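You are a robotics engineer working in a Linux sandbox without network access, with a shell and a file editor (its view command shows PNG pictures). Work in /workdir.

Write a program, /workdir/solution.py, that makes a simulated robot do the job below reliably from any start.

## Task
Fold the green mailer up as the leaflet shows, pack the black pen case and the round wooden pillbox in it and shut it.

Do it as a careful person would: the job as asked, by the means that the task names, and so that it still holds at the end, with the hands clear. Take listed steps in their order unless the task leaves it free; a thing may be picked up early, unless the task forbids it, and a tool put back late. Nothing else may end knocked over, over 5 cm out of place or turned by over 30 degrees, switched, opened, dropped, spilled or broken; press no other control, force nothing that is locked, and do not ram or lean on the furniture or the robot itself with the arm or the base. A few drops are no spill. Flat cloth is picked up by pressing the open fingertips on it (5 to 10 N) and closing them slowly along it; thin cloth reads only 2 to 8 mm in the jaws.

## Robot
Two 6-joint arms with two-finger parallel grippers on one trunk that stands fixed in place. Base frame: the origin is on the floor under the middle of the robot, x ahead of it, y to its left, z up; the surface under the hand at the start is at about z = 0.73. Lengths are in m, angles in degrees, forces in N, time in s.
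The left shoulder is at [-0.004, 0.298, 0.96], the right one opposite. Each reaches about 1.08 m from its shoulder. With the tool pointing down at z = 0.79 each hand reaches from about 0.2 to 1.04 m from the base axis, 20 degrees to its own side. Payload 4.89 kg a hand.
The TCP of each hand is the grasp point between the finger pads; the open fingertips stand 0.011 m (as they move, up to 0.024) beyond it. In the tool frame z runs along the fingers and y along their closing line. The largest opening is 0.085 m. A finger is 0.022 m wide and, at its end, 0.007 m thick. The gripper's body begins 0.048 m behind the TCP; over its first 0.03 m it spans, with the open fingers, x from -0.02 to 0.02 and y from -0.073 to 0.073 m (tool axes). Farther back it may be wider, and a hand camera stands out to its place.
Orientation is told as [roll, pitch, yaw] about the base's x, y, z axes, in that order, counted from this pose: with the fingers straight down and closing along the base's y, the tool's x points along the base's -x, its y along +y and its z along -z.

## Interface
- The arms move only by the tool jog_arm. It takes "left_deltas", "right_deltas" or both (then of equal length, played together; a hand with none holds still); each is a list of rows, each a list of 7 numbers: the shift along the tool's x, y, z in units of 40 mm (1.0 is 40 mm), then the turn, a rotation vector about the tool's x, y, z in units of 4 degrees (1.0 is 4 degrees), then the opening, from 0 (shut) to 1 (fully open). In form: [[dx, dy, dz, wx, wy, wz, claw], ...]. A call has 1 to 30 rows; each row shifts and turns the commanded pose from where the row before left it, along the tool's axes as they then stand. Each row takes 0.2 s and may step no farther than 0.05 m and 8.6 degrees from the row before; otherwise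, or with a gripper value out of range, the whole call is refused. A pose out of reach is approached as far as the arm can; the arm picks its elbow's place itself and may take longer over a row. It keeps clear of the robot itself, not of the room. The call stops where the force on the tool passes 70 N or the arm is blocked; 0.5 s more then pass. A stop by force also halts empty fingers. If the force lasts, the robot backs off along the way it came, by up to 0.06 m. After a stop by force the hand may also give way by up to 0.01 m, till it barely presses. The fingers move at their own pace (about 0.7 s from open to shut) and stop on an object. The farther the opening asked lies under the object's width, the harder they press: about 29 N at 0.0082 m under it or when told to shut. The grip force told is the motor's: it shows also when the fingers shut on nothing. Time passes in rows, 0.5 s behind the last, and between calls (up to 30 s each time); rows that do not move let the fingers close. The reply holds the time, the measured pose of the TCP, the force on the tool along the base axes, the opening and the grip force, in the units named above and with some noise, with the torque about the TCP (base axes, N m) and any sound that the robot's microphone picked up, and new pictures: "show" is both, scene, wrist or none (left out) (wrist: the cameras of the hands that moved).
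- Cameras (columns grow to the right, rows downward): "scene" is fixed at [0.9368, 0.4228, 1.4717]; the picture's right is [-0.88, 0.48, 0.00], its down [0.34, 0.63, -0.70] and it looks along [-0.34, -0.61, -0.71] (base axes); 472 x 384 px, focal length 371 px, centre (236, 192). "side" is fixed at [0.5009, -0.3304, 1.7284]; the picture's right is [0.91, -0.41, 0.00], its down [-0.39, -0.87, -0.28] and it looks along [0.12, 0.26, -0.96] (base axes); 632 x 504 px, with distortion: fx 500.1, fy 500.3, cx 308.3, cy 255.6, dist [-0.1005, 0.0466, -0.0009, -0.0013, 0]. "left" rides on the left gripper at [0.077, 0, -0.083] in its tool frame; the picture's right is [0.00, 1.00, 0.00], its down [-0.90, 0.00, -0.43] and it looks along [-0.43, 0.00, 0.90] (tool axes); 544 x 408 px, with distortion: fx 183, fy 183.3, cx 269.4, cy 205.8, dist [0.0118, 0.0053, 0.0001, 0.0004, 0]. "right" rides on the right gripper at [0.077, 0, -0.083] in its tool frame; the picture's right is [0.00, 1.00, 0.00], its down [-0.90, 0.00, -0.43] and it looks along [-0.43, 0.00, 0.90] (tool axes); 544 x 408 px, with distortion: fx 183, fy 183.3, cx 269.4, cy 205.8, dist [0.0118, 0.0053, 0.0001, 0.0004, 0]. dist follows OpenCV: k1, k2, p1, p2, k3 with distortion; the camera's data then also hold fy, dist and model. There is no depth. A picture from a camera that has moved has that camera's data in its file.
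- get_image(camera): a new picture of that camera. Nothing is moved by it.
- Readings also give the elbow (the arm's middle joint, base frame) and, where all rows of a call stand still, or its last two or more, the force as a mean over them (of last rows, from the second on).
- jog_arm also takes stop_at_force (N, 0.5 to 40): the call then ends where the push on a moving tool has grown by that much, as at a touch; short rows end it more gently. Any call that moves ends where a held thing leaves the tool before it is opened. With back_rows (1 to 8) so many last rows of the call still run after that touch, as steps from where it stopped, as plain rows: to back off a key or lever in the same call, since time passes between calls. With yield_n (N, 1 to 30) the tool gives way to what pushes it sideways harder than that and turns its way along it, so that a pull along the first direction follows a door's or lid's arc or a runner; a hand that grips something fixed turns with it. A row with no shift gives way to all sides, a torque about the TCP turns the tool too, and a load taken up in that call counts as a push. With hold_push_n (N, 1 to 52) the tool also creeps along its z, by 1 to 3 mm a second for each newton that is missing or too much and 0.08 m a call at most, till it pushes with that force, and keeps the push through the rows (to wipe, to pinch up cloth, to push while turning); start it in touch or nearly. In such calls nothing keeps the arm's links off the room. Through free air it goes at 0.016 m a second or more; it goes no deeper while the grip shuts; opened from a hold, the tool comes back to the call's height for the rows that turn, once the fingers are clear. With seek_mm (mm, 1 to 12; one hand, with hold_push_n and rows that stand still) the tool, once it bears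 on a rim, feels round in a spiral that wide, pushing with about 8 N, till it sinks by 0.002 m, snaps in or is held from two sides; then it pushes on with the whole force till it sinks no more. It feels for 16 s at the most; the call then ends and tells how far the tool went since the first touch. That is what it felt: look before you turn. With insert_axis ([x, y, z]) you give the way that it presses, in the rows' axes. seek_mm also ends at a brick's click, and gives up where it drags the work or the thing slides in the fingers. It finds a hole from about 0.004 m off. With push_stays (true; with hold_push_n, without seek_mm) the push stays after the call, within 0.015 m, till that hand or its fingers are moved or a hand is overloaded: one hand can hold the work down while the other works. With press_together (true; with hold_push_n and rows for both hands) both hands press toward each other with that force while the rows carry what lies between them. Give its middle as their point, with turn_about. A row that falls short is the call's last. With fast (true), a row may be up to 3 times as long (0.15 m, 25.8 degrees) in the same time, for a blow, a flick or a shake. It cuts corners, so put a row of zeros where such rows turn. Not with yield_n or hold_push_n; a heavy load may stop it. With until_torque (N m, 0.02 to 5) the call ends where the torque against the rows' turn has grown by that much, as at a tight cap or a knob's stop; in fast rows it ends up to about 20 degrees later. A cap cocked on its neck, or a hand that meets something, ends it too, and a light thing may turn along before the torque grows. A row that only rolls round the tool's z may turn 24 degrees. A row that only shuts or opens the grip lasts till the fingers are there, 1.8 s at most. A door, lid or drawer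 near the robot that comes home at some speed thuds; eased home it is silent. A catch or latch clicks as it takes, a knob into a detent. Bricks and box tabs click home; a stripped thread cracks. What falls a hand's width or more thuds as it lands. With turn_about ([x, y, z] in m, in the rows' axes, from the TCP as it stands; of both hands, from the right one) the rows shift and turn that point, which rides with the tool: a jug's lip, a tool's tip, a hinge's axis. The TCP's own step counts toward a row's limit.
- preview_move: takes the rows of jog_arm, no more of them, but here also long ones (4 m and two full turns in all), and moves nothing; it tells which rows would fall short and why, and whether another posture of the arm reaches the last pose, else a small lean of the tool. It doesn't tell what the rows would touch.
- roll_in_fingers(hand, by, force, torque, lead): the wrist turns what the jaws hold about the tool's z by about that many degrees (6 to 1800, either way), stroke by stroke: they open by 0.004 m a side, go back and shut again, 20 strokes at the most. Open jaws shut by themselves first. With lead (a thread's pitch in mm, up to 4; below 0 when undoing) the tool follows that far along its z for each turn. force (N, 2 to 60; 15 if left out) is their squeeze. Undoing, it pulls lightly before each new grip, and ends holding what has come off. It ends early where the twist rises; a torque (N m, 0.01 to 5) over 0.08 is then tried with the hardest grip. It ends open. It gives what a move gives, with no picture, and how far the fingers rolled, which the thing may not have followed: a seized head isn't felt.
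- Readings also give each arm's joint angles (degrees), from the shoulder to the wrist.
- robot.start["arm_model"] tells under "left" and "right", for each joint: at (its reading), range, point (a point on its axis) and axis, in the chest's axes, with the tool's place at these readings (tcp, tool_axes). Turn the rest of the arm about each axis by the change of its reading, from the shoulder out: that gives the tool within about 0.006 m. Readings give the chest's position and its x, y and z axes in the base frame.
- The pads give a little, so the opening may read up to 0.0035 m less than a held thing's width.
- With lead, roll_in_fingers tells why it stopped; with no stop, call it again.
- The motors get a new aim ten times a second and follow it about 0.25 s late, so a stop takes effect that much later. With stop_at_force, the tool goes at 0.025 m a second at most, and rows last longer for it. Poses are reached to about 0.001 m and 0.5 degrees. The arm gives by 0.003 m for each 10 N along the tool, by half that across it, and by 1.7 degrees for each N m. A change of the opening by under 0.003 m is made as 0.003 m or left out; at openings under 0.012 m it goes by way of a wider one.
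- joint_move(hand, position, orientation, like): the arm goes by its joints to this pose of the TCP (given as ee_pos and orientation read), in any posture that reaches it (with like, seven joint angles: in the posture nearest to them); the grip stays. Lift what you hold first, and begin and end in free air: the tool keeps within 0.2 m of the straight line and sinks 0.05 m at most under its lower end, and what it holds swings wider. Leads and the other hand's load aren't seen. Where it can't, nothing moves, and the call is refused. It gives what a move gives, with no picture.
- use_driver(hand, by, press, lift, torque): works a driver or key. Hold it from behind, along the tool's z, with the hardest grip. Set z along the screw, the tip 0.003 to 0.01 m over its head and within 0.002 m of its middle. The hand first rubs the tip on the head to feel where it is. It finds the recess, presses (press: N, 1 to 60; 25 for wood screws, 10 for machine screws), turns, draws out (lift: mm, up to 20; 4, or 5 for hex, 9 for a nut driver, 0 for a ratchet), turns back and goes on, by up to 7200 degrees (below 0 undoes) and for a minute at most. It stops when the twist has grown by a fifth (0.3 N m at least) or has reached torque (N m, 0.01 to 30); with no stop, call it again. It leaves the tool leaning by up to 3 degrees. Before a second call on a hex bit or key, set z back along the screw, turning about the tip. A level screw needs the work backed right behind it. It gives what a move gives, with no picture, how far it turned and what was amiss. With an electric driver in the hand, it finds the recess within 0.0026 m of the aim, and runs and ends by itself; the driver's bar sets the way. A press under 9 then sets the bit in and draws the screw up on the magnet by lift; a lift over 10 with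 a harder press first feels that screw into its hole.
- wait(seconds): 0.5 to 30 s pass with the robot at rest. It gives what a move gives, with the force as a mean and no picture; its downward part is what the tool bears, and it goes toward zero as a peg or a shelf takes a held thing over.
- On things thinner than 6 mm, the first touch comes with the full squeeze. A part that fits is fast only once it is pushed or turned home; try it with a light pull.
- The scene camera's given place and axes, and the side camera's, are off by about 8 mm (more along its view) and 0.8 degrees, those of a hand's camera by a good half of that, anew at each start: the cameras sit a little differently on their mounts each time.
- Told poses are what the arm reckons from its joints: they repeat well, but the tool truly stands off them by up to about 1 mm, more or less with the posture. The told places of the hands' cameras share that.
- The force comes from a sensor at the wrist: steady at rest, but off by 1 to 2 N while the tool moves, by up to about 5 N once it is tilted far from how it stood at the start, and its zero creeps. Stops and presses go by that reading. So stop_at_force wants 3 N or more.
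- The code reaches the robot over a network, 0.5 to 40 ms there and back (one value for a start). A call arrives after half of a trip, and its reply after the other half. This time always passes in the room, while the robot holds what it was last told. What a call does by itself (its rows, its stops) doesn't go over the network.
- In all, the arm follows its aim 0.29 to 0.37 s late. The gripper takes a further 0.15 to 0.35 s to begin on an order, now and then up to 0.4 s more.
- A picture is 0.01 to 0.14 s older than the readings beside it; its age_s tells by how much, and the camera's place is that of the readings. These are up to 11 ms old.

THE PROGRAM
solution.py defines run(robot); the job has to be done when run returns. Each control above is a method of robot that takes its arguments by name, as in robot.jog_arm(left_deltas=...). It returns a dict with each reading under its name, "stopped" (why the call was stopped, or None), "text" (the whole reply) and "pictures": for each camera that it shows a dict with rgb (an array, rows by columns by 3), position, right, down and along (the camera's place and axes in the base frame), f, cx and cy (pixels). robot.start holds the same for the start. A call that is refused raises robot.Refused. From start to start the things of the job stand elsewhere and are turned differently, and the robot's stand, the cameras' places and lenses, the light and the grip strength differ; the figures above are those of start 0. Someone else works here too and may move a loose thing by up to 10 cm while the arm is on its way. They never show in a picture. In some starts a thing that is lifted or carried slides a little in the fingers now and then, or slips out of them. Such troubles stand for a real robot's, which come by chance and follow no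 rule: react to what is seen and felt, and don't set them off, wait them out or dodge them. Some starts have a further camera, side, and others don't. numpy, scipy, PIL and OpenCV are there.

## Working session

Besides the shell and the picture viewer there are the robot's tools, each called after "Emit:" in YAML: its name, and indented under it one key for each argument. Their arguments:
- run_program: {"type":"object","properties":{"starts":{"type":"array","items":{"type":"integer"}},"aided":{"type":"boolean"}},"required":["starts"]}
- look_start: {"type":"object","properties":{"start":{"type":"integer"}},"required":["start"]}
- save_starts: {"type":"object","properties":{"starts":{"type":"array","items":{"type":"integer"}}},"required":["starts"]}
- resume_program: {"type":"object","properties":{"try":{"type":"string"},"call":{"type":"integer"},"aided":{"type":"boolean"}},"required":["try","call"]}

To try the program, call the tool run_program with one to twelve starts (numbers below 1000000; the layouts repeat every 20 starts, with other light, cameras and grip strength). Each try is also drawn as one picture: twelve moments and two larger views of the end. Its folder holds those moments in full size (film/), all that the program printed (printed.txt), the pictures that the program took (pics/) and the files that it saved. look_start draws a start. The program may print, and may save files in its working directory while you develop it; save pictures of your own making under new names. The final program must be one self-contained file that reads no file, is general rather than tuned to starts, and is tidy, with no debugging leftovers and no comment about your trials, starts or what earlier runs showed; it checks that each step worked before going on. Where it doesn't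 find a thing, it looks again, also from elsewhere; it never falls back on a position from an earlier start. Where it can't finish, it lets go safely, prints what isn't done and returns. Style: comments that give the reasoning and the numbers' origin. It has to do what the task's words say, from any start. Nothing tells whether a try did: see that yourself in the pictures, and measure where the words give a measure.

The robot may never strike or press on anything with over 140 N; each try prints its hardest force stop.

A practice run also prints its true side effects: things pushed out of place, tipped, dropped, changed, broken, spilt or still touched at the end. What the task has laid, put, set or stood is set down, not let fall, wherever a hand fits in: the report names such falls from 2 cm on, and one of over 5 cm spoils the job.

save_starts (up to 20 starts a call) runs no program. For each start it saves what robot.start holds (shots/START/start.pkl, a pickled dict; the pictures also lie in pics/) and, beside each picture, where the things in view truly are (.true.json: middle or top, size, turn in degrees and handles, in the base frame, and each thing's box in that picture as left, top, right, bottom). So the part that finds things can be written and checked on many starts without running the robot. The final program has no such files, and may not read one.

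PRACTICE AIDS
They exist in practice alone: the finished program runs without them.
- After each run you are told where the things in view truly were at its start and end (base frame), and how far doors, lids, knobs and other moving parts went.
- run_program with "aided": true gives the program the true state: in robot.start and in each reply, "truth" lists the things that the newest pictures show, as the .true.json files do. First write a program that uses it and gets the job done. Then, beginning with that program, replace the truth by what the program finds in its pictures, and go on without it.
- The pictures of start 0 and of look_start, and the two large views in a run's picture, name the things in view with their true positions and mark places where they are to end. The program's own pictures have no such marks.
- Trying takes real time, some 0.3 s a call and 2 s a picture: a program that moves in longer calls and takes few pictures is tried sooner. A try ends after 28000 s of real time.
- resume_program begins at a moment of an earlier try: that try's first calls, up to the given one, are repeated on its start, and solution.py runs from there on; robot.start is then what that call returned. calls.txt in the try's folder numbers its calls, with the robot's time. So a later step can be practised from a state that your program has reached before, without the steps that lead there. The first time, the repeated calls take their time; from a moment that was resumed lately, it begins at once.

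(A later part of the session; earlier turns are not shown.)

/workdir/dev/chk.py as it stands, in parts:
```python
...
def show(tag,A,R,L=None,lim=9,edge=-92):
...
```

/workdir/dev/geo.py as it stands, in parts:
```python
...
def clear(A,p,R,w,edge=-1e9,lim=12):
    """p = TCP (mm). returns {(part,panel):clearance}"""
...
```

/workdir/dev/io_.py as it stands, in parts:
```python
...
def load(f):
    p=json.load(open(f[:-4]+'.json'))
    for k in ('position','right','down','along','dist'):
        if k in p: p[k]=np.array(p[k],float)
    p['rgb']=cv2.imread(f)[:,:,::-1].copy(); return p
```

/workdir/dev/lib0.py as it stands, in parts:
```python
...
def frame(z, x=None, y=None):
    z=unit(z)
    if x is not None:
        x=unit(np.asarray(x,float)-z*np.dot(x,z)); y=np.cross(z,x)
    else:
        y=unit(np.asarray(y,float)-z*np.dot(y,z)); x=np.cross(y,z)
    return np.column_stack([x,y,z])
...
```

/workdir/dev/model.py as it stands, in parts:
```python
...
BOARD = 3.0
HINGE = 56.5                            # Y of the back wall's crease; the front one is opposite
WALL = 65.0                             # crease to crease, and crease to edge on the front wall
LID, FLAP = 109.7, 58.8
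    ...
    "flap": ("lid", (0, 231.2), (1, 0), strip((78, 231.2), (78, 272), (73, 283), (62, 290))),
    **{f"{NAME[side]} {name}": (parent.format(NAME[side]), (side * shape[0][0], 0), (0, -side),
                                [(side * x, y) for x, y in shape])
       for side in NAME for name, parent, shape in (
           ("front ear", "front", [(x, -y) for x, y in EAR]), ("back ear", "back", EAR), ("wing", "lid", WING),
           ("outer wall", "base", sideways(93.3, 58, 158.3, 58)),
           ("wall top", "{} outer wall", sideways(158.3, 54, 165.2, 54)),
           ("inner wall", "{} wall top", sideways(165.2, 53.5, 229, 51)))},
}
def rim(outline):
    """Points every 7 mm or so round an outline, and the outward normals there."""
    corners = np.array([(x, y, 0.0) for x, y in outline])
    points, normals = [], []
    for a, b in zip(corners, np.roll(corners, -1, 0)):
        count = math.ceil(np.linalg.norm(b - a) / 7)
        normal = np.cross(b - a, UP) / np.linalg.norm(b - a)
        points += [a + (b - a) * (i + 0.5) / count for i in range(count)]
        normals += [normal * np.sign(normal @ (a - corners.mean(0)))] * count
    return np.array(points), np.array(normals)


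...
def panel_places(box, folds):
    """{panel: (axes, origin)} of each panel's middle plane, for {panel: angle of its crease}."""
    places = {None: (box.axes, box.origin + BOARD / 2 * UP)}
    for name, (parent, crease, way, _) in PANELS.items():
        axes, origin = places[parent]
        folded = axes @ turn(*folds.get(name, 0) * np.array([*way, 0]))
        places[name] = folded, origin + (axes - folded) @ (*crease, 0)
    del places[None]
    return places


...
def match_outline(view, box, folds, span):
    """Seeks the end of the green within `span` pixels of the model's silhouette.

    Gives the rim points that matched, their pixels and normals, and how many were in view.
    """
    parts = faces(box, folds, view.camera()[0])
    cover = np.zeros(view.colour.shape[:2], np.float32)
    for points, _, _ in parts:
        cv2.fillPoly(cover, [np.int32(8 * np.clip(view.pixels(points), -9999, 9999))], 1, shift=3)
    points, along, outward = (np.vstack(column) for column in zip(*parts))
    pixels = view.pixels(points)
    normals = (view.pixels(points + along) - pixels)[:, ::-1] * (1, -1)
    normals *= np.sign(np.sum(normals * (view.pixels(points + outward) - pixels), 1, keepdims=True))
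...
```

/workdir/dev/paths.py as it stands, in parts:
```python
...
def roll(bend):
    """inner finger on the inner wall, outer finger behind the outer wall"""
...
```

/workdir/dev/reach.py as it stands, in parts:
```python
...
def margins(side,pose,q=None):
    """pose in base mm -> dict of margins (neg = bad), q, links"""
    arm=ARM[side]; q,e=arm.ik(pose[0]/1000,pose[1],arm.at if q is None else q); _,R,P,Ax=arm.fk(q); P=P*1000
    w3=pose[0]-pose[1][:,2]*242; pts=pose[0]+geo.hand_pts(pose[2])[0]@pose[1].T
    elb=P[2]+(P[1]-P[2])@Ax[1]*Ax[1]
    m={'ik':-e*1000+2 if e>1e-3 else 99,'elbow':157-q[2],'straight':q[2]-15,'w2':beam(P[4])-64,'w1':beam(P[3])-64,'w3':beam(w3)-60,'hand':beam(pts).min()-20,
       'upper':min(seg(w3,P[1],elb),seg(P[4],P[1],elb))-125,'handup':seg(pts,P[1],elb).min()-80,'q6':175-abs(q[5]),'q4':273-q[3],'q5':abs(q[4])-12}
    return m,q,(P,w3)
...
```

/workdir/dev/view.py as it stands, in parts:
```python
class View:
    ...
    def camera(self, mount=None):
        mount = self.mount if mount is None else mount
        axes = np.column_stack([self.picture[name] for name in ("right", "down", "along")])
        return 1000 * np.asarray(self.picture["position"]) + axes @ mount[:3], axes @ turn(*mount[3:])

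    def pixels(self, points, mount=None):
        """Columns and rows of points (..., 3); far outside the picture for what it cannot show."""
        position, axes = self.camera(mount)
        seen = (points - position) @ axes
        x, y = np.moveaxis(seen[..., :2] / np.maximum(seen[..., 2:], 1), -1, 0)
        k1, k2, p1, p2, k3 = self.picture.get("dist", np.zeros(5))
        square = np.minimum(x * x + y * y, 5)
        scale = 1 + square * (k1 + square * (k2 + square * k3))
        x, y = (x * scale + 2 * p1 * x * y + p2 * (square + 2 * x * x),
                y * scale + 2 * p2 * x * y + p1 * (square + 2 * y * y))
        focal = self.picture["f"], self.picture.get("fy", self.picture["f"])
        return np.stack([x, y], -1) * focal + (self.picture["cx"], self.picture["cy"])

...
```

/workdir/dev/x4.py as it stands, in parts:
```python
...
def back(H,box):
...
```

View /tmp/a.png

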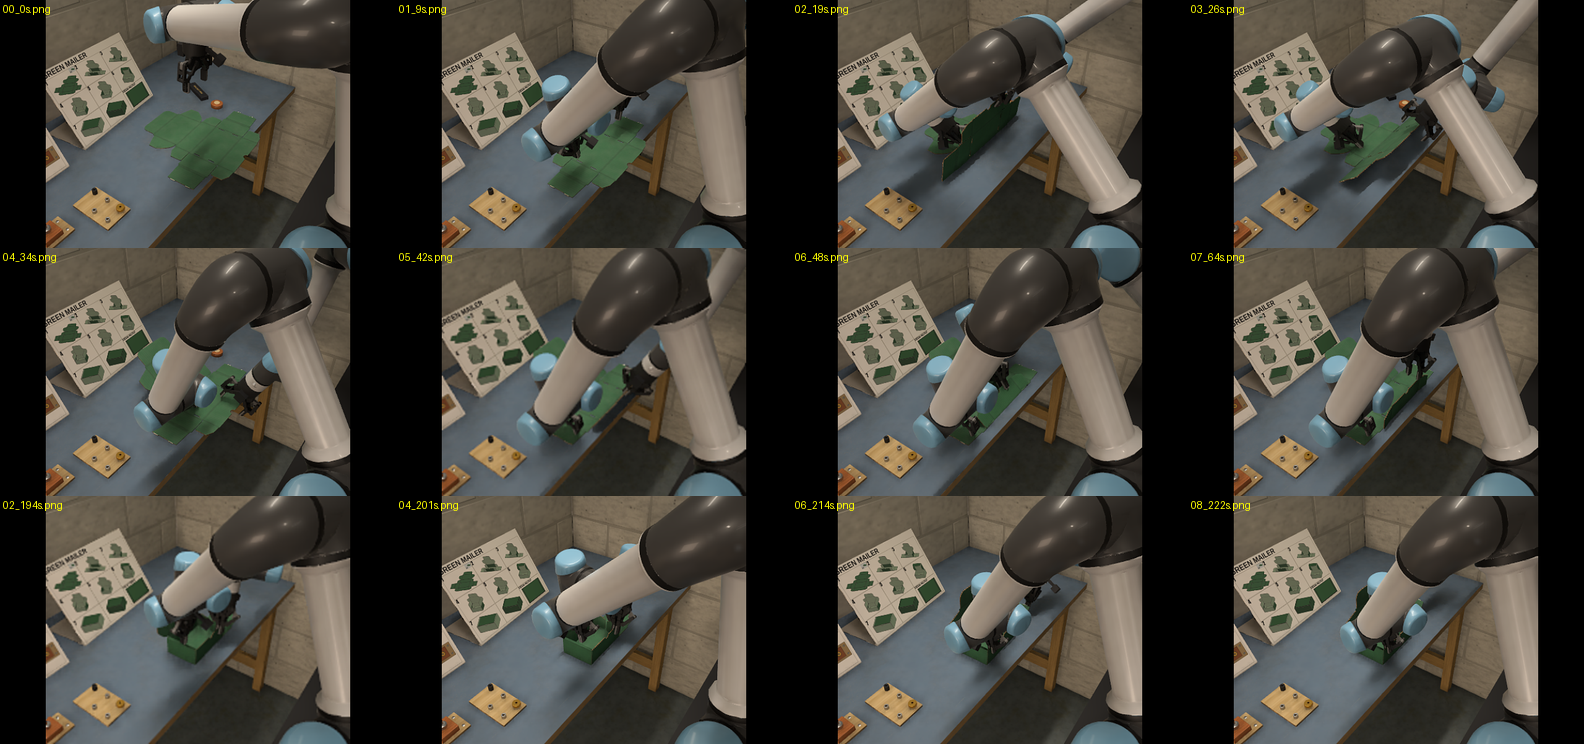

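```bash
mkdir -p /workdir/src && cd /workdir/src && cat > 1_core.py <<'E'
"""Folds the green mailer, packs the pen case and the pillbox in it and shuts it.

Lengths are in mm, angles in degrees. The mailer's frame has its origin on the table under
the middle of the base, X to the right and Y toward the lid. Fingertip paths are written for
the right hand on the right half and mirrored for the left.
"""
import itertools
import math
import re

import cv2
import numpy as np
from scipy.optimize import least_squares
from scipy.spatial.transform import Rotation

LEFT, RIGHT = -1, 1                     # a side is also the sign of X there
NAME = {LEFT: "left", RIGHT: "right"}
DOWN = np.diag([-1.0, 1.0, -1.0])       # tool axes at orientation [0, 0, 0]
ACROSS, BACK, UP = np.eye(3)


class Failed(Exception):
    """A step did not work."""


# ---------------------------------------------------------------- geometry and arms

def sin(deg):
    return np.sin(np.radians(deg))


def cos(deg):
    return np.cos(np.radians(deg))


def turn(x, y, z):
    """Matrix of a rotation vector."""
    return Rotation.from_rotvec(np.radians([x, y, z])).as_matrix()


def wrap(deg):
    return (deg + 180) % 360 - 180


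def bearing(vector):
    return np.degrees(np.arctan2(vector[..., 1], vector[..., 0]))


def sweep(first, last, step):
    """From first to last, both included, in steps of about that size."""
    return np.linspace(first, last, max(1, round(abs(last - first) / step)) + 1)


def tip_length(opening):
    """TCP to fingertip: 11 mm open, 24 mm shut, on the arc of the 57.5 mm finger link."""
    return math.sqrt(57.5 ** 2 - (opening / 2 - 5.7) ** 2) - 33


def lean(out, back, spin=0):
    """Tool axes of a right hand whose wrist leans toward +X (out) and +Y (back).

    At spin 0 the camera is toward -Y and the jaws close along X; at 90 it is toward +X.
    """
    return turn(-back, out, 0) @ turn(0, 0, spin - 90) @ DOWN


def touching(point, normal, axes):
    """Place of the shut fingertip (22 x 14 mm, 22 x 24 mm at 9 mm up) that rests on a plane."""
    corners = np.array([(x, y * k, z) for x in (-11, 11) for k in (-1, 1)
                        for y, z in ((7, 0), (12, -9))]) @ axes.T
    return point - np.min(corners @ normal) * normal


class Frame:
    """An upright frame on the table."""

    def __init__(self, x, y, z, yaw):
        self.origin, self.yaw, self.axes = np.array([x, y, z], float), yaw, turn(0, 0, yaw)
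        self.place = np.array([x, y, yaw], float)

    def moved_to(self, place):
        return Frame(*place[:2], self.origin[2], place[2])

    def to_base(self, points):
        return self.origin + np.asarray(points, float) @ self.axes.T

    def from_base(self, points):
        return (np.asarray(points, float) - self.origin) @ self.axes

    def pose(self, side, tip, axes, opening=0):
        """Hand pose from a fingertip place given for the right side, mirrored for the left."""
        mirror = np.diag([side, 1.0, 1.0])
        axes = self.axes @ mirror @ axes @ np.diag([1.0, side, 1.0])
        return self.to_base(mirror @ tip) - axes[:, 2] * tip_length(opening), axes, opening


def placed(places, points):
    """Points (m, 3) as they lie in each of the frames `places` (..., x y yaw): (..., m, 3)."""
    x, y, yaw = np.moveaxis(places, -1, 0)[..., None]
    u, v, z = np.transpose(points)
    return np.stack([x + cos(yaw) * u - sin(yaw) * v, y + sin(yaw) * u + cos(yaw) * v, z + 0 * x], -1)


def shoulder(side):
    return np.array([60.0, -420.0 * side, 960.0])


def wrist_joints(side, tcp, along):
    """The three wrist joints, from the tool inward, for a TCP and the tool's direction.

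    As in robot.start["arm_model"]: the last lies 242 mm behind the TCP and 133 mm inside the
    arm's plane, and the links between them are 100 and 127 mm long.
    """
    last = tcp - 242 * along
    away = last - shoulder(side)
    distance = np.maximum(np.linalg.norm(away[..., :2], axis=-1), 133)
    plane = bearing(away) - side * np.degrees(np.arcsin(133 / distance))
    inward = side * np.stack([-sin(plane), cos(plane), 0 * plane], -1)
    link = side * np.cross(along, inward)
    middle = last - 100 * link / np.linalg.norm(link, axis=-1, keepdims=True)
    return np.stack([last, middle, middle - 127 * inward])


def arm_slack(side, joints):
    """How far (mm) these wrist joints are from where the arm cannot bring them.

    Upper arm and forearm span 817 mm straight and 175 mm folded. The joints, 64 mm in radius,
    must also clear the trunk's beam, which ends at x = 150 and z = 800.
    """
    span = np.linalg.norm(joints[2] - shoulder(side), axis=-1)
    beam = np.hypot(np.maximum(joints[..., 0] - 150, 0), np.maximum(joints[..., 2] - 800, 0))
    return np.min([815 - span, span - 175, beam.min(0) - 64], 0)


class Hands:
    """Plays poses (TCP, tool axes, opening) as rows of jog_arm."""

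    def __init__(self, robot):
        self.robot, self.reply, self.clicks = robot, robot.start, 0
        self.aim = {side: (*self.measured(side), self.opening(side)) for side in NAME}

    def measured(self, side):
        axes = Rotation.from_euler("xyz", self.reply[NAME[side] + "_orientation"], degrees=True)
        return 1000 * np.array(self.reply[NAME[side] + "_ee_pos"]), axes.as_matrix() @ DOWN

    def opening(self, side):
        return min(85.0, max(0.0, 1000 * self.reply[NAME[side] + "_opening"]))

    def fingertip(self, side):
        tcp, axes = self.measured(side)
        return tcp + axes[:, 2] * tip_length(self.opening(side))

    def force(self, side):
        return np.array(self.reply[NAME[side] + "_wrist_force"])

    def wait(self, seconds):
        self.reply = self.robot.wait(seconds=seconds)

    @staticmethod
    def rows_to(starts, goals, step):
        """Splits the way into rows of at most `step` mm and 8 degrees: a list of {side: pose}."""
        spins = {side: Rotation.from_matrix(starts[side][1].T @ goal[1]).as_rotvec(degrees=True)
                 for side, goal in goals.items()}
        count = math.ceil(max(max(np.linalg.norm(goal[0] - starts[side][0]) / step,
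                                  np.linalg.norm(spins[side]) / 8, 1) for side, goal in goals.items()))
        return [{side: (starts[side][0] + part * (goal[0] - starts[side][0]),
                        starts[side][1] @ turn(*part * spins[side]), goal[2])
                 for side, goal in goals.items()} for part in np.arange(1, count + 1) / count]

    def move(self, paths, step=45, carrying=False, **options):
        """Runs {side: [pose, ...]}; a shorter path waits at its end.

        Gives False if it ended at the touch asked for or with the carried thing gone.
        """
        plan = []
        for i in range(max(map(len, paths.values()))):
            goals = {side: path[min(i, len(path) - 1)] for side, path in paths.items()}
            plan += self.rows_to(plan[-1] if plan else self.aim, goals, step)
        while plan:
            part, rows, wanted = plan[:30], {}, dict(self.aim)
            for side in part[0]:
                poses = [self.aim[side]] + [row[side] for row in part]
                rows[NAME[side] + "_deltas"] = [
                    [*(a[1].T @ (b[0] - a[0]) / 40).tolist(),
                     *(Rotation.from_matrix(a[1].T @ b[1]).as_rotvec(degrees=True) / 4).tolist(),
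                     float(b[2]) / 85] for a, b in zip(poses, poses[1:])]
            self.reply = self.robot.jog_arm(**rows, **options)
            self.clicks += self.reply["text"].count("click")
            why = self.reply["stopped"] or ("out of reach" in self.reply["text"] and "out of reach")
            if not why:
                self.aim.update(part[-1])
                plan = plan[30:]
                continue
            # A stop makes both arms take their measured poses as the new aims.
            row = re.search(r"row (\d+)", why)
            done = min(int(row.group(1)), len(part)) if row else len(part)
            wanted.update(part[done - 1])
            self.aim = {side: (*self.measured(side), wanted[side][2]) for side in NAME}
            if "as was asked" in why or ("left the tool" in why and carrying):
                return False
            if "left the tool" not in why:
                raise Failed(f"an arm was stopped ({why})")
            # Card that brushes both fingers counts as held; its parting is no reason to stop.
            plan = self.rows_to(self.aim, wanted, step) + [{**wanted, **row} for row in plan[done:]]
        return True
E
cat > 2_view.py <<'E'


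# ---------------------------------------------------------------- pictures

GREEN = 0.17                            # greenness: the card has 0.3 or more, all else under 0.08


class Camera:
    """What is learnt about a camera: how it sits off its told mount, how it sees the table."""

    def __init__(self):
        self.mount = np.zeros(6)        # shift along its own axes, then a rotation vector
        self.table = np.zeros(3)


class View:
    """One picture, as greenness, blueness and lightness."""

    def __init__(self, picture, camera, opening=None):
        self.picture, self.camera = picture, camera
        # Log ratios do not change with shade; the 12 keeps grain in black parts from looking coloured.
        red, green, blue = cv2.split(np.log(cv2.GaussianBlur(np.float32(picture["rgb"]), (0, 0), 0.7) + 12))
        self.colour = np.dstack([green - (red + blue) / 2, blue - red, green])
        if opening is not None:
            # A hand's own fingers and links fill a wedge in the lower half of its picture.
            rows, columns = np.indices(red.shape)
            x, y = (columns - picture["cx"]) / picture["f"], (rows - picture["cy"]) / picture["f"]
            wedge = opening / 230 + np.interp(y, [0.05, 0.28, 0.36, 1], [0.11, 0.2, 0.45, 1.6])
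            self.colour[(y > 0.05) & (abs(x) < wedge)] = np.nan

    def eye(self, mount=None):
        """The camera's place and axes."""
        mount = self.camera.mount if mount is None else mount
        axes = np.column_stack([self.picture[name] for name in ("right", "down", "along")])
        return 1000 * np.asarray(self.picture["position"]) + axes @ mount[:3], axes @ turn(*mount[3:])

    def pixels(self, points, mount=None):
        """Columns and rows of points (..., 3); far outside the picture for what it cannot show."""
        position, axes = self.eye(mount)
        seen = (points - position) @ axes
        x, y = np.moveaxis(seen[..., :2] / np.maximum(seen[..., 2:], 1), -1, 0)
        k1, k2, p1, p2, k3 = self.picture.get("dist", np.zeros(5))
        square = np.minimum(x * x + y * y, 5)
        scale = 1 + square * (k1 + square * (k2 + square * k3))
        x, y = (x * scale + 2 * p1 * x * y + p2 * (square + 2 * x * x),
                y * scale + 2 * p2 * x * y + p1 * (square + 2 * y * y))
        focal = self.picture["f"], self.picture.get("fy", self.picture["f"])
        return np.clip(np.stack([x, y], -1) * focal + (self.picture["cx"], self.picture["cy"]), -9999, 9999)

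    def at(self, pixels):
        """The colour at a 2-d array of pixels; NaN where nothing is seen."""
        return cv2.remap(self.colour, np.float32(pixels), None, cv2.INTER_LINEAR, borderValue=(math.nan,) * 3)

    def sample(self, points):
        return self.at(self.pixels(points))

    def is_table(self, colour):
        """The table's blueness holds to 0.08 even in shade; floor and black things have 0.2 less."""
        off = colour - self.camera.table
        return (abs(off[..., 0]) < 0.1) & (abs(off[..., 1]) < 0.08) & (abs(off[..., 2]) < 0.7)

    def cover(self, outlines):
        """The pixels inside any of these outlines."""
        cover = np.zeros(self.colour.shape[:2], np.uint8)
        pixels = np.int32(8 * self.pixels(np.vstack(outlines)))
        for corners in np.split(pixels, np.cumsum([len(outline) for outline in outlines])[:-1]):
            cv2.fillPoly(cover, [corners], 1, shift=3)
        return cover


# ---------------------------------------------------------------- the mailer

# Measured on pictures of the flat blank.
BOARD = 3.0
HINGE = 56.5                            # Y of the back wall's crease; the front one is opposite
MIDDLE = np.array([0.0, 50.0, 0.0])     # the blank's centre of mass, and of the least circle round it
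EAR = [(90, 59), (140, 59), (143, 62), (143, 103), (119, 118), (90, 121)]
WING = [(82, 124), (97, 128), (112, 138), (127, 153), (139, 172), (139, 205), (82, 223)]


def strip(*right_half):
    return [*right_half, *((-x, y) for x, y in reversed(right_half))]


def sideways(x, y, far_x, far_y):
    return [(x, -y), (far_x, -far_y), (far_x, far_y), (x, y)]


# name: (the panel it hangs on, a point of the crease, the axis it folds about, its outline)
PANELS = {
    "base": (None, (0, 0), (0, 0), strip((93.3, -HINGE), (93.3, HINGE))),
    "front wall": ("base", (0, -HINGE), (-1, 0), strip((90, -121), (90, -HINGE))),
    "back wall": ("base", (0, HINGE), (1, 0), strip((90, HINGE), (90, 121.5))),
    "lid": ("back wall", (0, 121.5), (1, 0), strip((82, 121.5), (82, 231.2))),
    "flap": ("lid", (0, 231.2), (1, 0), strip((78, 231.2), (78, 272), (73, 283), (62, 290))),
    **{f"{NAME[side]} {name}": (parent.format(NAME[side]), (side * shape[0][0], 0), (0, -side),
                                [(side * x, y) for x, y in shape])
       for side in NAME for name, parent, shape in (
           ("front ear", "front wall", [(x, -y) for x, y in EAR]),
           ("back ear", "back wall", EAR),
           ("wing", "lid", WING),
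           ("outer wall", "base", sideways(93.3, 58, 158.3, 58)),
           ("wall top", "{} outer wall", sideways(158.3, 54, 165.2, 54)),
           ("inner wall", "{} wall top", sideways(165.2, 53.5, 229, 51)))},
}
CORNERS = {name: np.array([(x, y, 0.0) for x, y in panel[3]]) for name, panel in PANELS.items()}


def rim(corners):
    """Points every 7 mm or so round an outline, and the outward normals there."""
    points, normals = [], []
    for a, b in zip(corners, np.roll(corners, -1, 0)):
        count = math.ceil(np.linalg.norm(b - a) / 7)
        normal = np.cross(b - a, UP) / np.linalg.norm(b - a)
        points += [a + (b - a) * (i + 0.5) / count for i in range(count)]
        normals += [normal * np.sign(normal @ (a - corners.mean(0)))] * count
    return np.array(points), np.array(normals)


RIMS = {name: rim(corners) for name, corners in CORNERS.items()}


def panel_places(box, folds):
    """{panel: (axes, origin)} of each panel's middle plane, for {panel: angle of its crease}."""
    places = {None: (box.axes, box.origin + BOARD / 2 * UP)}
    for name, (parent, crease, way, _) in PANELS.items():
        axes, origin = places[parent]
        folded = axes @ turn(*folds.get(name, 0) * np.array([*way, 0]))
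        places[name] = folded, origin + (axes - folded) @ (*crease, 0)
    del places[None]
    return places


def outlines(box, folds):
    return [origin + CORNERS[name] @ axes.T for name, (axes, origin) in panel_places(box, folds).items()]


def rims(box, folds, eye):
    """All rim points, and the ways along and out of the rim, on the faces toward the eye."""
    found = []
    for name, (axes, origin) in panel_places(box, folds).items():
        points, normals = (part @ axes.T for part in RIMS[name])
        lift = BOARD / 2 * np.sign((eye - origin) @ axes[:, 2]) * axes[:, 2]
        found.append((origin + lift + points, np.cross(axes[:, 2], normals), normals))
    return [np.vstack(column) for column in zip(*found)]


def changed(box, folds, free, values):
    """The mailer after a change in x, y, yaw and the creases named in `free`."""
    return box.moved_to(box.place + values[:3]), {
        **folds, **{name: folds.get(name, 0) + change for name, change in zip(free, values[3:])}}


def search_mailer(views, box, folds, free):
    """Coarse fit: the model covers as much green and as little table as it can.

    It finds creases 90 degrees from where they should be, and a box moved by 120 mm.
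    """
    # What is neither may be a hand in front of the card, so it counts for little.
    votes = [np.select([view.colour[..., 0] > GREEN, view.is_table(view.colour), np.isnan(view.colour[..., 0])],
                       [1, -1, 0], -0.2) for view in views]

    def score(values):
        shape = outlines(*changed(box, folds, free, values))
        return sum(vote[view.cover(shape) > 0].sum() for view, vote in zip(views, votes)) - abs(values).sum()

    values, reaches = np.zeros(3 + len(free)), np.diag([120, 120, 32, *[90] * len(free)])
    for scale, reach in itertools.product((1, 0.6, 0.3, 0.12), reaches[::-1]):
        values = max((values + scale * part * reach for part in sweep(-1, 1, 0.25)), key=score)
    return changed(box, folds, free, values)


def match_outline(view, box, folds, span):
    """Seeks the end of the green within `span` pixels of the model's silhouette.

    Gives the rim points that matched, their pixels and normals, and how many were in view.
    """
    points, along, outward = rims(box, folds, view.eye()[0])
    pixels = view.pixels(points)
    normals = (view.pixels(points + along) - pixels)[:, ::-1] * (1, -1)
    normals *= np.sign(np.sum(normals * (view.pixels(points + outward) - pixels), 1, keepdims=True))
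    normals /= np.linalg.norm(normals, axis=1, keepdims=True) + 1e-9

    def across(steps):
        return np.float32(pixels[:, None] + normals[:, None] * np.array(steps)[:, None])

    steps = sweep(-span - 3, span + 3, 0.5)
    colour = view.at(across(steps))
    covered = cv2.remap(view.cover(outlines(box, folds)), across([-3, 3, 5, 7]), None, cv2.INTER_NEAREST)
    in_view = (covered == (1, 0, 0, 0)).all(1) & np.isfinite(colour).all((1, 2))
    # Where neither card nor table shows, a hand is in the way.
    in_view &= ((colour[..., 0] > GREEN) | view.is_table(colour)).mean(1) > 0.2
    index, found = [], []
    for i in np.flatnonzero(in_view):
        green = colour[i, :, 0]
        ends = 6 + np.flatnonzero((green[6:-6] > GREEN) & (green[7:-5] <= GREEN))
        if len(ends):
            end = ends[np.argmin(abs(steps[ends]))]
            if green[end - 6:end].min() > GREEN > green[end + 1:end + 7].max():
                # Blur spreads the step; its middle is where half of it is made.
                share = (green[end - 5:end + 7] - green[end + 6]) / (green[end - 5] - green[end + 6])
                index.append(i)
                found.append(pixels[i] + normals[i] * (steps[end - 5] + 0.5 * np.clip(share, 0, 1).sum() - 0.25))
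    return np.array(index, int), np.reshape(found, (-1, 2)), normals[index], int(in_view.sum())


def fit_mailer(views, box, folds, free=(), cameras=(), spans=(6, 3)):
    """Fine fit of the place, the creases named in `free` and the mounts of `cameras`.

    Gives the frame, the folds and the share of the silhouette in view that agrees to 1.5 px.
    """
    count = 3 + len(free)

    def mounts(values):
        return dict(zip(cameras, values[count + 1:].reshape(-1, 6)))

    def misses(values):
        state, errors = changed(box, folds, free, values), []
        for view, (index, found, normals, _) in zip(views, matches):
            pixels = view.pixels(rims(*state, view.eye()[0])[0][index], mounts(values).get(view.camera))
            errors.append(np.sum((found - pixels) * normals, 1) - values[count])
        return np.concatenate([*errors, 0.5 * values / spread])

    # What the pictures leave open stays near its first value. After the mailer's own values come
    # the pixels by which blur widens the green, and the mounts with their stated errors.
    spread = np.array([15, 15, 5, *[10] * len(free), 0.1, *[5, 5, 7, 0.5, 0.5, 0.5] * len(cameras)])
    values = np.concatenate([np.zeros(count + 1), *(camera.mount for camera in cameras)])
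    for span in spans:
        matches = [match_outline(view, *changed(box, folds, free, values), span) for view in views]
        fit = least_squares(misses, values, loss="soft_l1", f_scale=span / 8, x_scale=spread, max_nfev=8)
        values = fit.x
        for camera, mount in mounts(values).items():
            camera.mount = mount
    agreeing = np.sum(abs(fit.fun[:-len(values)]) < 1.5)
    return *changed(box, folds, free, values), agreeing / max(30, sum(match[3] for match in matches))
E
cat > 3_table.py <<'E'


# ---------------------------------------------------------------- the table and what lies on it

CELL = 4.0                              # of the maps, which cover all that the arms reach
GRID = np.dstack(np.meshgrid(np.arange(100, 1300, CELL), np.arange(-1100, 1100, CELL), indexing="ij"))
ORIGIN = Frame(0, 0, 0, 0)
THINGS = {"pen case": (135, 36, 19), "pillbox": (51, 51, 20)}      # length, width, height


def level(points, height):
    return np.dstack([points, np.full(points.shape[:2], height)])


def stamp(shapes, margin=0):
    """Outlines, widened by a margin, as map cells round their origin."""
    half = round(340 / CELL)
    cells = np.ones((2 * half + 1, 2 * half + 1), np.uint8)
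    for corners in shapes:
        cv2.fillPoly(cells, [np.int32(8 * (corners[:, 1::-1] / CELL + half))], 0, shift=3)
    return np.float32(cv2.distanceTransform(cells, cv2.DIST_L2, 5) * CELL <= margin)


def find_blank(views, height):
    """The flat blank's place and turn to a cell and 5 degrees, or None."""
    green = np.float32(np.any([view.sample(level(GRID, height + BOARD))[..., 0] > GREEN for view in views], 0))
    best = 0.45, None                   # hands and arms may hide half of it
    for yaw in range(-180, 180, 5):
        shapes = outlines(Frame(0, 0, 0, yaw), {})
        pattern = (2 * stamp(shapes) - stamp(shapes, 24)) / stamp(shapes).sum()
        score = cv2.filter2D(green, -1, pattern, borderType=cv2.BORDER_CONSTANT)
        if score.max() > best[0]:
            best = score.max(), Frame(*GRID.reshape(-1, 2)[score.argmax()], height, yaw)
    return best[1]


def learn_table_colour(views, blank):
    """Most of a band 15 to 60 mm round the flat blank is table."""
    shapes = outlines(ORIGIN, {})
    cells = np.argwhere(stamp(shapes, 60) > stamp(shapes, 15)) * CELL - 340
    band = blank.to_base(level(cells[None], 0))
    for camera in {view.camera for view in views}:
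        camera.table = np.nanmedian(np.hstack([view.sample(band) for view in views if view.camera is camera])[0], 0)


def find_thing(views, name, points, cell):
    """The thing's frame (X along it), or None. `points` is a square grid level with its top."""
    length, width, height = THINGS[name]
    bare = coloured = False
    for view in views:
        colour = view.sample(points)
        _, blueness, lightness = np.moveaxis(colour - view.camera.table, -1, 0)
        # A point of the top never looks like table or card; a hand hides it in some views only.
        bare = bare | view.is_table(colour) | (colour[..., 0] > GREEN)
        # Against the table, the wood is about 0.9 less blue and the black case 0.8 darker.
        coloured = coloured | (blueness < -0.55 if name == "pillbox" else (lightness < -0.4) & (blueness > -0.45))
    mask = cv2.morphologyEx(np.uint8(coloured & ~bare), cv2.MORPH_OPEN, np.ones((2, 2)))
    area = length * width * (math.pi / 4 if name == "pillbox" else 1)
    best = 0.5, None
    for contour in cv2.findContours(mask, cv2.RETR_EXTERNAL, cv2.CHAIN_APPROX_NONE)[0]:
        outline = np.float32(points[contour[:, 0, 1], contour[:, 0, 0], :2])
        (x, y), sides, yaw = cv2.minAreaRect(outline)
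        found = max(sides) + cell, min(sides) + cell, cv2.contourArea(outline) + cell * sum(sides)
        miss = abs(np.log(np.maximum(found, 1) / (length, width, area))) @ (2, 1, 1) / 2
        if miss < best[0]:
            best = miss, Frame(x, y, points[0, 0, 2] - height, yaw + 90 * (sides[1] > sides[0]))
    return best[1]


class Table:
    """The table's front edge, its ends, and the free room on it."""

    def __init__(self, views, blank):
        points = level(GRID, blank.origin[2])
        colours = [view.sample(points) for view in views]
        # Only the table has its colour, so one view of it proves a cell bare.
        bare = np.any([view.is_table(colour) for view, colour in zip(views, colours)], 0)
        under_blank = np.zeros(bare.shape, np.uint8)
        for corners in outlines(blank, {}):
            cv2.fillPoly(under_blank, [np.int32(np.round((corners[:, 1::-1] - GRID[0, 0, ::-1]) / CELL))], 1)
        free = cv2.morphologyEx(np.uint8(bare) | cv2.dilate(under_blank, np.ones((5, 5))), cv2.MORPH_OPEN, np.ones((3, 3)))
        parts = cv2.connectedComponents(free, connectivity=4)[1]
        free = parts == parts[under_blank > 0][0]
        self.frame = self.front_edge(points[free & bare], blank)
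        x, y, _ = np.moveaxis(self.frame.from_base(points), -1, 0)
        front = free & (y < 300)
        self.ends = np.percentile(x[front], [0.1, 99.9])
        behind = free & (abs(x - self.frame.from_base(blank.origin)[0]) < 150)
        self.depth = np.percentile(y[behind], 97)
        # Card may overhang the front edge, up to the robot's trunk.
        free |= (y < 2 * CELL) & (x > self.ends[0]) & (x < self.ends[1]) & (GRID[..., 0] > 160)
        self.gaps = CELL * (cv2.distanceTransform(np.uint8(free), cv2.DIST_L2, 5)
                            - cv2.distanceTransform(np.uint8(~free), cv2.DIST_L2, 5))

    @staticmethod
    def front_edge(points, blank):
        """The frame on the front edge, Y inward: of all lines that bound the table, the best filled."""
        best = 0, None
        for yaw in bearing(blank.origin) - 90 + sweep(-60, 60, 0.25):
            inward = points[:, :2] @ (-sin(yaw), cos(yaw))
            edge = np.percentile(inward, 0.3)
            count = np.sum(abs(inward - edge - 4) < 6)
            if count > best[0]:
                best = count, Frame(-sin(yaw) * edge, cos(yaw) * edge, blank.origin[2], yaw)
        return best[1]

    def gap(self, places, points):
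        """For each place, the least distance from these points to anything on the table."""
        cells = np.int32(np.round((placed(places, points)[..., :2] - GRID[0, 0]) / CELL))
        return self.gaps[tuple(np.moveaxis(np.clip(cells, 0, np.array(self.gaps.shape) - 1), -1, 0))].min(-1)

    def inside(self, points):
        """How far points lie inside the front edge."""
        return self.frame.from_base(points)[..., 1]

    def slack(self, side, tcp, along):
        """The arm's slack, with a wall taken to stand at the table's ends and behind the free part."""
        joints = wrist_joints(side, tcp, along)
        x, y, _ = np.moveaxis(self.frame.from_base(joints), -1, 0)
        room = np.min([x - self.ends[0] - 64, self.ends[1] - 64 - x, self.depth - y], (0, 1))
        return np.minimum(arm_slack(side, joints), room)
E
cat > /workdir/dev/t1.py <<'E'
import pickle,sys,time,glob,json
for f in sorted(glob.glob('/workdir/src/[123]_*.py')): exec(open(f).read())
np.set_printoptions(precision=1,suppress=True,linewidth=200)
import reach
r=np.random.default_rng(0); e=[]
for i in range(40):
    side=r.choice([-1,1]); p=Frame(550,0,730,-90).pose(side,r.uniform([0,-100,0],[200,200,200]),lean(*r.uniform([0,-30,0],[50,30,90])))
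    m,q,(P,w3)=reach.margins(side,p); J=wrist_joints(side,p[0],p[1][:,2]); e.append([np.linalg.norm(J[1]-P[4]),np.linalg.norm(J[2]-P[3])])
print(np.max(e,0))
ims=[]
for run in ('034_start21','034_start38'):
    V,tr=pickle.load(open(f'../runs/{run}/survey.pkl','rb')); M={'left':Camera(),'right':Camera()}
    views=[View(st[c],M[c],0) for st in V[1:] for c in st]; t=time.time()
    b=find_blank(views,730); print(b.place,time.time()-t); learn_table_colour(views,b)
    b,f,q=fit_mailer(views,b,{},cameras=list(M.values()),spans=(14,8,4,3)); m=tr['green mailer']
    print(b.origin-1000*np.array(m['centre']),wrap(b.yaw-m['yaw']),q,[c.mount for c in M.values()],[c.table*10 for c in M.values()],time.time()-t)
    T=Table(views,b); print(T.frame.place,T.ends,T.depth,time.time()-t)
    for n,k in (('pen case','black pen case'),('pillbox','round wooden pillbox')):
        F=find_thing(views,n,level(GRID,749),CELL); print(n,F and F.place,tr[k]['centre'],tr[k]['yaw'])
    t=time.time(); b2,f=search_mailer(views[2:4],b.moved_to(b.place+(70,-60,15)),{},['back wall']); print(b2.place-b.place,f,time.time()-t)
    ims.append(np.uint8(np.clip(T.gaps*2+100*(T.gaps>0),0,255))[::-1,::-1])
cv2.imwrite('/tmp/a.png',np.hstack(ims))
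E
cd /workdir/dev && python t1.py
```

```text
[0.3 0.5]
[696. -64. 175.] 0.5691041946411133
[ 1.7  0.6 -1. ] -0.031564466242627987 0.9780324737344794 [array([ 3.6,  2.8,  2.3,  0.1,  0.1, -0.4]), array([ 6.1,  5.6, -9.1,  0.3,  0.1, -0. ])] [array([ 0.4,  2.9, 49.5], dtype=float32), array([-0. ,  1.7, 49.6], dtype=float32)] 2.2691755294799805
[446.5   3.7 -89.5] [-864.1  693.4] 477.56818136166567 2.458455801010132
pen case [ 514. -464.   90.] [0.505, -0.467, 0.739] -96.0
pillbox [ 672. -452.   90.] [0.667, -0.46, 0.74] -74.0
[ 1.   0.6 -0.7] {'back wall': np.float64(0.44999999999999973)} 0.10266542434692383
[740. 264.  85.] 0.5158302783966064
[-0.  -0.5 -1. ] -0.09105892013388939 0.9450441609421001 [array([ 2.9, -1. ,  1.6, -0.2, -0.4, -0.1]), array([ 6.3,  4.5, -4.6, -0.3,  0.2, -0.2])] [array([ 0. ,  3.4, 48.5], dtype=float32), array([ 0.1,  2.5, 49.6], dtype=float32)] 2.071579694747925
[386.2 389.4 -44.8] [-420.8  836.9] 436.9641572876836 2.228902816772461
pen case [909.2   1.6 161.6] [0.912, -0.005, 0.739] 162.0
pillbox [966.  84. 180.] [0.97, 0.078, 0.74] -74.0
[ -2.  -13.8  -4. ] {'back wall': np.float64(2.6999999999999997)} 0.09789586067199707
```

View /tmp/a.png

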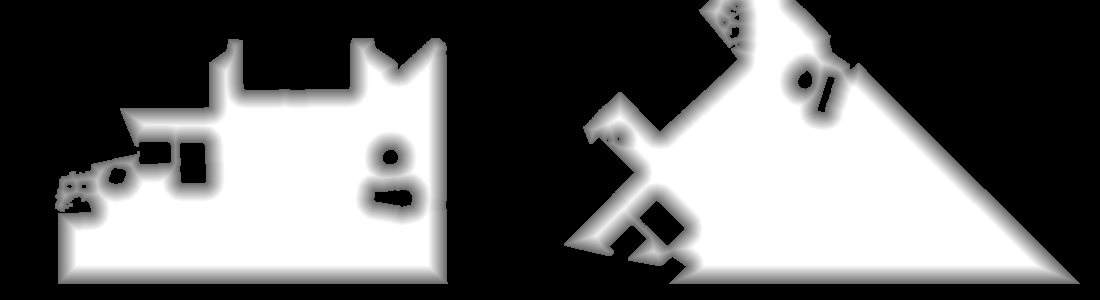

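```bash
cd /workdir/src && python - <<'E'
import re
s=open('3_table.py').read()
s=s.replace("cv2.MORPH_OPEN, np.ones((2, 2)))","cv2.MORPH_OPEN, np.ones((3, 3)))")
s+='''
    def reach(self, places, side, path):
        """For each place of the mailer, the arm's least slack along a fingertip path."""
        tcp, axes, _ = zip(*(Frame(0, 0, self.frame.origin[2], 0).pose(side, *tip) for tip in path))
        along = placed(places * (0, 0, 1), np.array(axes)[..., 2])
        return self.slack(side, placed(places, tcp), along).min(-1)

    def places(self, along, inside, turns):
        """All combinations of distances along and inside the edge and turns against it."""
        x, y, turns = np.reshape(np.meshgrid(along, inside, turns), (3, -1))
        return np.column_stack([self.frame.to_base(np.column_stack([x, y, 0 * x]))[:, :2], self.frame.yaw + turns])

    def route(self, box, goal, folds):
        """Places from the box to the goal: slide, turn about MIDDLE where there is room, slide."""
        start, end = (np.array([*frame.to_base(MIDDLE)[:2], frame.yaw]) for frame in (box, goal))
        spots = np.vstack([start, end, self.places(sweep(*self.ends, 16), sweep(100, 260, 16), 0)])[:, :2]
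        short = wrap(goal.yaw - box.yaw)
        routes = []
        for spot, change in itertools.product(spots, (short, short - math.copysign(360, short))):
            stops = start, (*spot, box.yaw), (*spot, box.yaw + change), (*end[:2], box.yaw + change)
            routes.append(np.vstack([np.linspace(a, b, 21)[1:] for a, b in zip(stops, stops[1:])]))
        routes = np.array(routes)
        # A degree moves the rim by 4.4 mm. Room under 20 mm makes a stretch count many times over.
        steps = np.linalg.norm(np.diff(routes, axis=1, prepend=np.tile(start, (len(routes), 1, 1))) * (1, 1, 4.4), axis=2)
        gaps = self.gap(routes, footprint(folds) - MIDDLE)
        best = np.argmin(np.sum(steps * (1 + (lack(gaps, 20) / 4) ** 2), 1))
        travelled = np.cumsum([0, *steps[best]])
        route = np.column_stack([np.interp(sweep(0, travelled[-1], 15), travelled, column)
                                 for column in np.vstack([start, routes[best]]).T])
        route[:, :2] = placed(route, [-MIDDLE])[:, 0, :2]
        return route, gaps[best].min()


def lack(value, wanted):
    return np.maximum(wanted - value, 0)


def footprint(folds):
    return rims(ORIGIN, folds, UP)[0][::3] * (1, 1, 0)
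'''
open('3_table.py','w').write(s)
s=open('2_view.py').read()
s=s.replace("product((1, 0.6, 0.3, 0.12), reaches","product((1, 0.6, 0.3, 0.3, 0.12, 0.12), reaches")
open('2_view.py','w').write(s)
E
cat > 4_paths.py <<'E'


# ---------------------------------------------------------------- fingertip paths

class Tip:
    """A pose of the right hand in the mailer's frame: between the fingertips, tool axes, opening."""

    def __init__(self, place, axes, opening=0):
        self.place, self.axes, self.opening = np.array(place, float), axes, opening

    def __iter__(self):
        return iter((self.place, self.axes, self.opening))

    def shifted(self, x=0, y=0, z=0):
        return Tip(self.place + (x, y, z), self.axes, self.opening)

    def drawn_back(self, distance):
        return self.shifted(*-distance * self.axes[:, 2])

    def opened(self, opening):
        return Tip(self.place, self.axes, opening)


HOME = Tip((190, 60, 250), lean(15, 0))         # the camera overlooks the box, upright lid and all
BESIDE = Tip((160, -50, 160), lean(20, 0, 45))  # on the way to the front, clear of folded wings


def wall_axes(end, angle):
    """Directions up the front (end -1) or back (+1) wall and out of its outer face."""
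    return np.array([0, end * cos(angle), sin(angle)]), np.array([0, end * sin(angle), -cos(angle)])


def on_wall(end, angle, x, up):
    """A point of the wall's outer face, so far up from its crease."""
    along, outside = wall_axes(end, angle)
    return (x, end * HINGE, BOARD / 2) + up * along + BOARD / 2 * outside


def resting(x, y, axes, opening=0):
    """A finger that rests on flat card."""
    return Tip(touching(np.array([x, y, BOARD]), UP, axes), axes, opening)


HOLD_BACK = resting(45, 102, lean(25, 20, 60))
HOLD_BASE = resting(45, 8, lean(28, 0))
# Two fingers, so that the blank cannot turn; the second leans toward an arm at full stretch.
HOLD_SIDE = resting(185, 0, lean(15, 0, 90), 70), resting(195, 0, turn(0, 0, -45) @ lean(25, 0, 90), 60)


def hook(y, z, tilt=30):
    """The open hand, leaning over the table's edge, with its near finger's pad ending at y, z."""
    return Tip((40, y + 42.5 * cos(tilt), z + 42.5 * sin(tilt)), lean(0, -tilt, 90), 85)


def hook_lift(angle, crease=-HINGE):
    """The near finger lifts the card, 14 mm from its front edge, about the crease at this Y."""
    return hook(*on_wall(-1, angle, 0, crease + 106.5)[1:] + (crease + HINGE, 0))


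HOOK_IN = [hook(-138, 45, 15), hook(-130, 0, 25), hook(-112, -28)]
TIP_UP = [hook_lift(angle, HINGE) for angle in sweep(0, 84, 8.4)]
# The far finger comes down on the base in an arc that pushes it neither back nor forward.
ROCK_DOWN = [hook(-17 - 105 * cos(angle), -39 + 105 * sin(angle)) for angle in sweep(46, 4, 7)]


def wall_grip(angle, x=40, up=42, out=0):
    """Pinches the front wall from above its edge."""
    return Tip((x, -HINGE, BOARD / 2) + up * wall_axes(-1, angle)[0], turn(90 - angle, 0, 0) @ lean(out, 0, 90))


def wall_hold(angle):
    """The pinch that holds the box, leaning out of the other hand's way."""
    return wall_grip(angle, 50, 44, 30)


def front_press(angle):
    """Beyond 123 degrees the hand has no room to turn; its near finger alone presses on."""
    return Tip(on_wall(-1, angle, 40, 46) + 7 * np.array([0, cos(33), -sin(33)]), turn(-33, 0, 0) @ lean(0, 0, 90), 14)


FRONT_OVER = [*map(wall_grip, sweep(67, 123, 8)), *map(front_press, (123, *sweep(123, 154, 5)))]


def lid_push(angle, back=0, up=None):
    """Turns the back wall by the lid that stands on it: at the flap's edge, or lower on its face."""
    along, outside = wall_axes(1, angle)
    axes, x = lean(np.interp(angle, [50, 125], [28, 10]), back), np.interp(angle, [50, 125], [25, 0])
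    if up is None:
        return Tip((x, HINGE + 12.5, -20.5) + 233 * along, axes)
    return Tip(touching(on_wall(1, angle, x, up), outside, axes), axes)


BACK_UP = [lid_push(angle, np.interp(angle, [45, 80], [-6, 0])) for angle in sweep(27, 92, 6.5)]
# The finger slides down to the wall itself, so that the lid's own crease is spared.
BACK_OVER = [lid_push(*values) for values in (
    (102, 6, 208), (112, 15, 205), (122, 22, 170), (128, 22, 110), (134, 18, 60), (141, 11, 54), (148, 5, 52))]
FLAP_SWING = (-25, 0, 30, 60, 90, 130, 165)     # angles at which the leans below are given


def flap_push(crease, outward, angle, radius, axes):
    """The shut finger on the outer face of an ear or wing that swings in about an upright crease."""
    along, outside = cos(angle) * ACROSS - sin(angle) * outward, sin(angle) * ACROSS + cos(angle) * outward
    return Tip(touching(crease + radius * along + BOARD / 2 * outside, outside, axes), axes)


def ear_push(end, wall, angle):
    def at(*values):
        return np.interp(angle, FLAP_SWING, values)

    along, outward = wall_axes(end, wall)
    if end > 0:                         # the hand has to stay clear of the lid and its wing
        height, axes = at(22, 22, 22, 22, 24, 28, 28), lean(at(52, 52, 48, 42, 28, 10, 3), at(8, 0, -10, -18, -25, -27, -28))
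    else:
        height, axes = 34, lean(12, at(-10, -10, -7, -3, 0, 0, 0))
    return flap_push((90, end * HINGE, BOARD / 2) + height * along, outward, angle, at(34, 34, 36, 38, 38, 38, 38), axes)


LID_HINGE = np.array([0, HINGE, 66.5])


def lid_axes(angle):
    """Directions along the lid (or flap) and out of its outer face; 0 is upright, 90 shut."""
    return wall_axes(1, 90 + angle)


def wing_push(angle):
    def at(*values):
        return np.interp(angle, FLAP_SWING, values)

    axes = lean(at(45, 45, 42, 36, 26, 10, 3), at(8, 0, -10, -18, -25, -27, -28))
    return flap_push(LID_HINGE + (82, 0, 42), BACK, angle, 38, axes)


def swing(push):
    """In to 168 degrees, and gently out again while the card springs back."""
    return [*map(push, sweep(-25, 168, 12))], [*map(push, sweep(150, 70, 16)), push(70).drawn_back(70)]


def tipped(tip, angle):
    """The pose that tips a held box backward about its back edge."""
    axes, pivot = turn(-angle, 0, 0), np.array([0, 58.0, 0])
    return Tip(pivot + axes @ (tip.place - pivot), axes @ tip.axes, tip.opening)


def heading(angle):
    return np.array([cos(angle), 0, sin(angle)])


def side_lift(angle, y=-8, opening=0):
    """A finger's flank on the side wall's free edge, the fingertip 22 mm under it."""
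    axes, edge = lean(np.interp(angle, [40, 90], [30, 14]), -4), (93.3, y, BOARD / 2) + 137 * heading(angle)
    return Tip(edge + 22 * axes[:, 2] - (11 + opening / 2) * axes[:, 1], axes, opening)


def roll(bend):
    """The inner finger rolls the inner wall over while the outer one backs the outer wall."""
    crease, outside = (93.3, -8, 66.5) + 6.9 * heading(90 + bend / 2), heading(bend)
    axes = lean(np.interp(bend, [0, 100, 165], [20, 22, 0]), -4)
    point = crease + np.interp(bend, [0, 130, 180], [46, 44, 40]) * heading(90 + bend) + BOARD / 2 * outside
    opening = 62 if bend < 90 else (97 - point[0]) / -axes[0, 1]
    corners = np.array([(0, opening / 2 + y, z) for y, z in ((0, 0), (7, 0), (12, -9))]) @ axes.T
    return Tip(point - corners[np.argmin(corners @ outside)], axes, opening)


def astride(z, out=0, opening=0, x=90):
    """A finger on either side of the double wall."""
    return Tip((x, -8, z), lean(out, -4), opening)


def flap_grip(lid, flap):
    knee = LID_HINGE + 30 * ACROSS + 109.7 * lid_axes(lid)[0]
    return Tip(knee + 14 * lid_axes(lid + flap)[0], turn(lid + flap, 0, 0) @ lean(0, 0, 90))


def flap_bend(part):
    """The lid is bent back as the flap is bent forward, so that the hand turns by 60 degrees only."""
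    return flap_grip(-45 * part, 105 * part)


def on_lid(lid, up):
    along, outside = lid_axes(lid)
    return LID_HINGE + up * along + BOARD / 2 * outside


def straddle(lid, flap):
    """Near finger on the flap, far finger on the lid, 50 mm apart: both angles are guided."""
    along, outside = lid_axes(lid + flap)
    near = LID_HINGE + 109.7 * lid_axes(lid)[0] + 37 * along + BOARD / 2 * outside
    depth = (on_lid(lid, 0) - near) @ lid_axes(lid)[1]
    tilt = max(-8, lid - 90 + math.degrees(math.asin(min(1, depth / 50))))
    across = np.array([0, cos(tilt), sin(tilt)])
    return Tip(near + max(0, 7 * across @ outside) * outside + 25 * across, lean(0, -tilt, 90), 50)


def lid_press(lid, up, tilt=10):
    """The far finger alone on the lid."""
    return Tip(on_lid(lid, up) - 25 * np.array([0, cos(tilt), sin(tilt)]), lean(0, -tilt, 90), 50)


# (lid, flap): the flap is bent far enough in for its edge to pass behind the front wall.
TUCK = [straddle(*angles) for angles in (
    (-19, 57), (-10, 59), (0, 62), (10, 66), (20, 72), (28, 80), (35, 90), (41, 100), (46, 110),
    (50, 116), (54, 119), (58, 119), (62, 117), (65, 115))]
SHUT = [lid_press(69, 62, 20), lid_press(72, 70, 17), lid_press(75, 78, 13),
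        *(lid_press(angle, 78 + 1.3 * (angle - 75)) for angle in sweep(78, 87, 3)), lid_press(90, 98).shifted(z=-8)]
HOLD_RIM = Tip((100, 0, 65.7), lean(25, 0, 90))  # the finger's edge lies across the double wall's top
E
cat > 5_job.py <<'E'


# ---------------------------------------------------------------- the job

class Job:
    def __init__(self, robot):
        self.robot, self.hands = robot, Hands(robot)
        self.cameras = {side: Camera() for side in NAME}
        self.box = self.table = None
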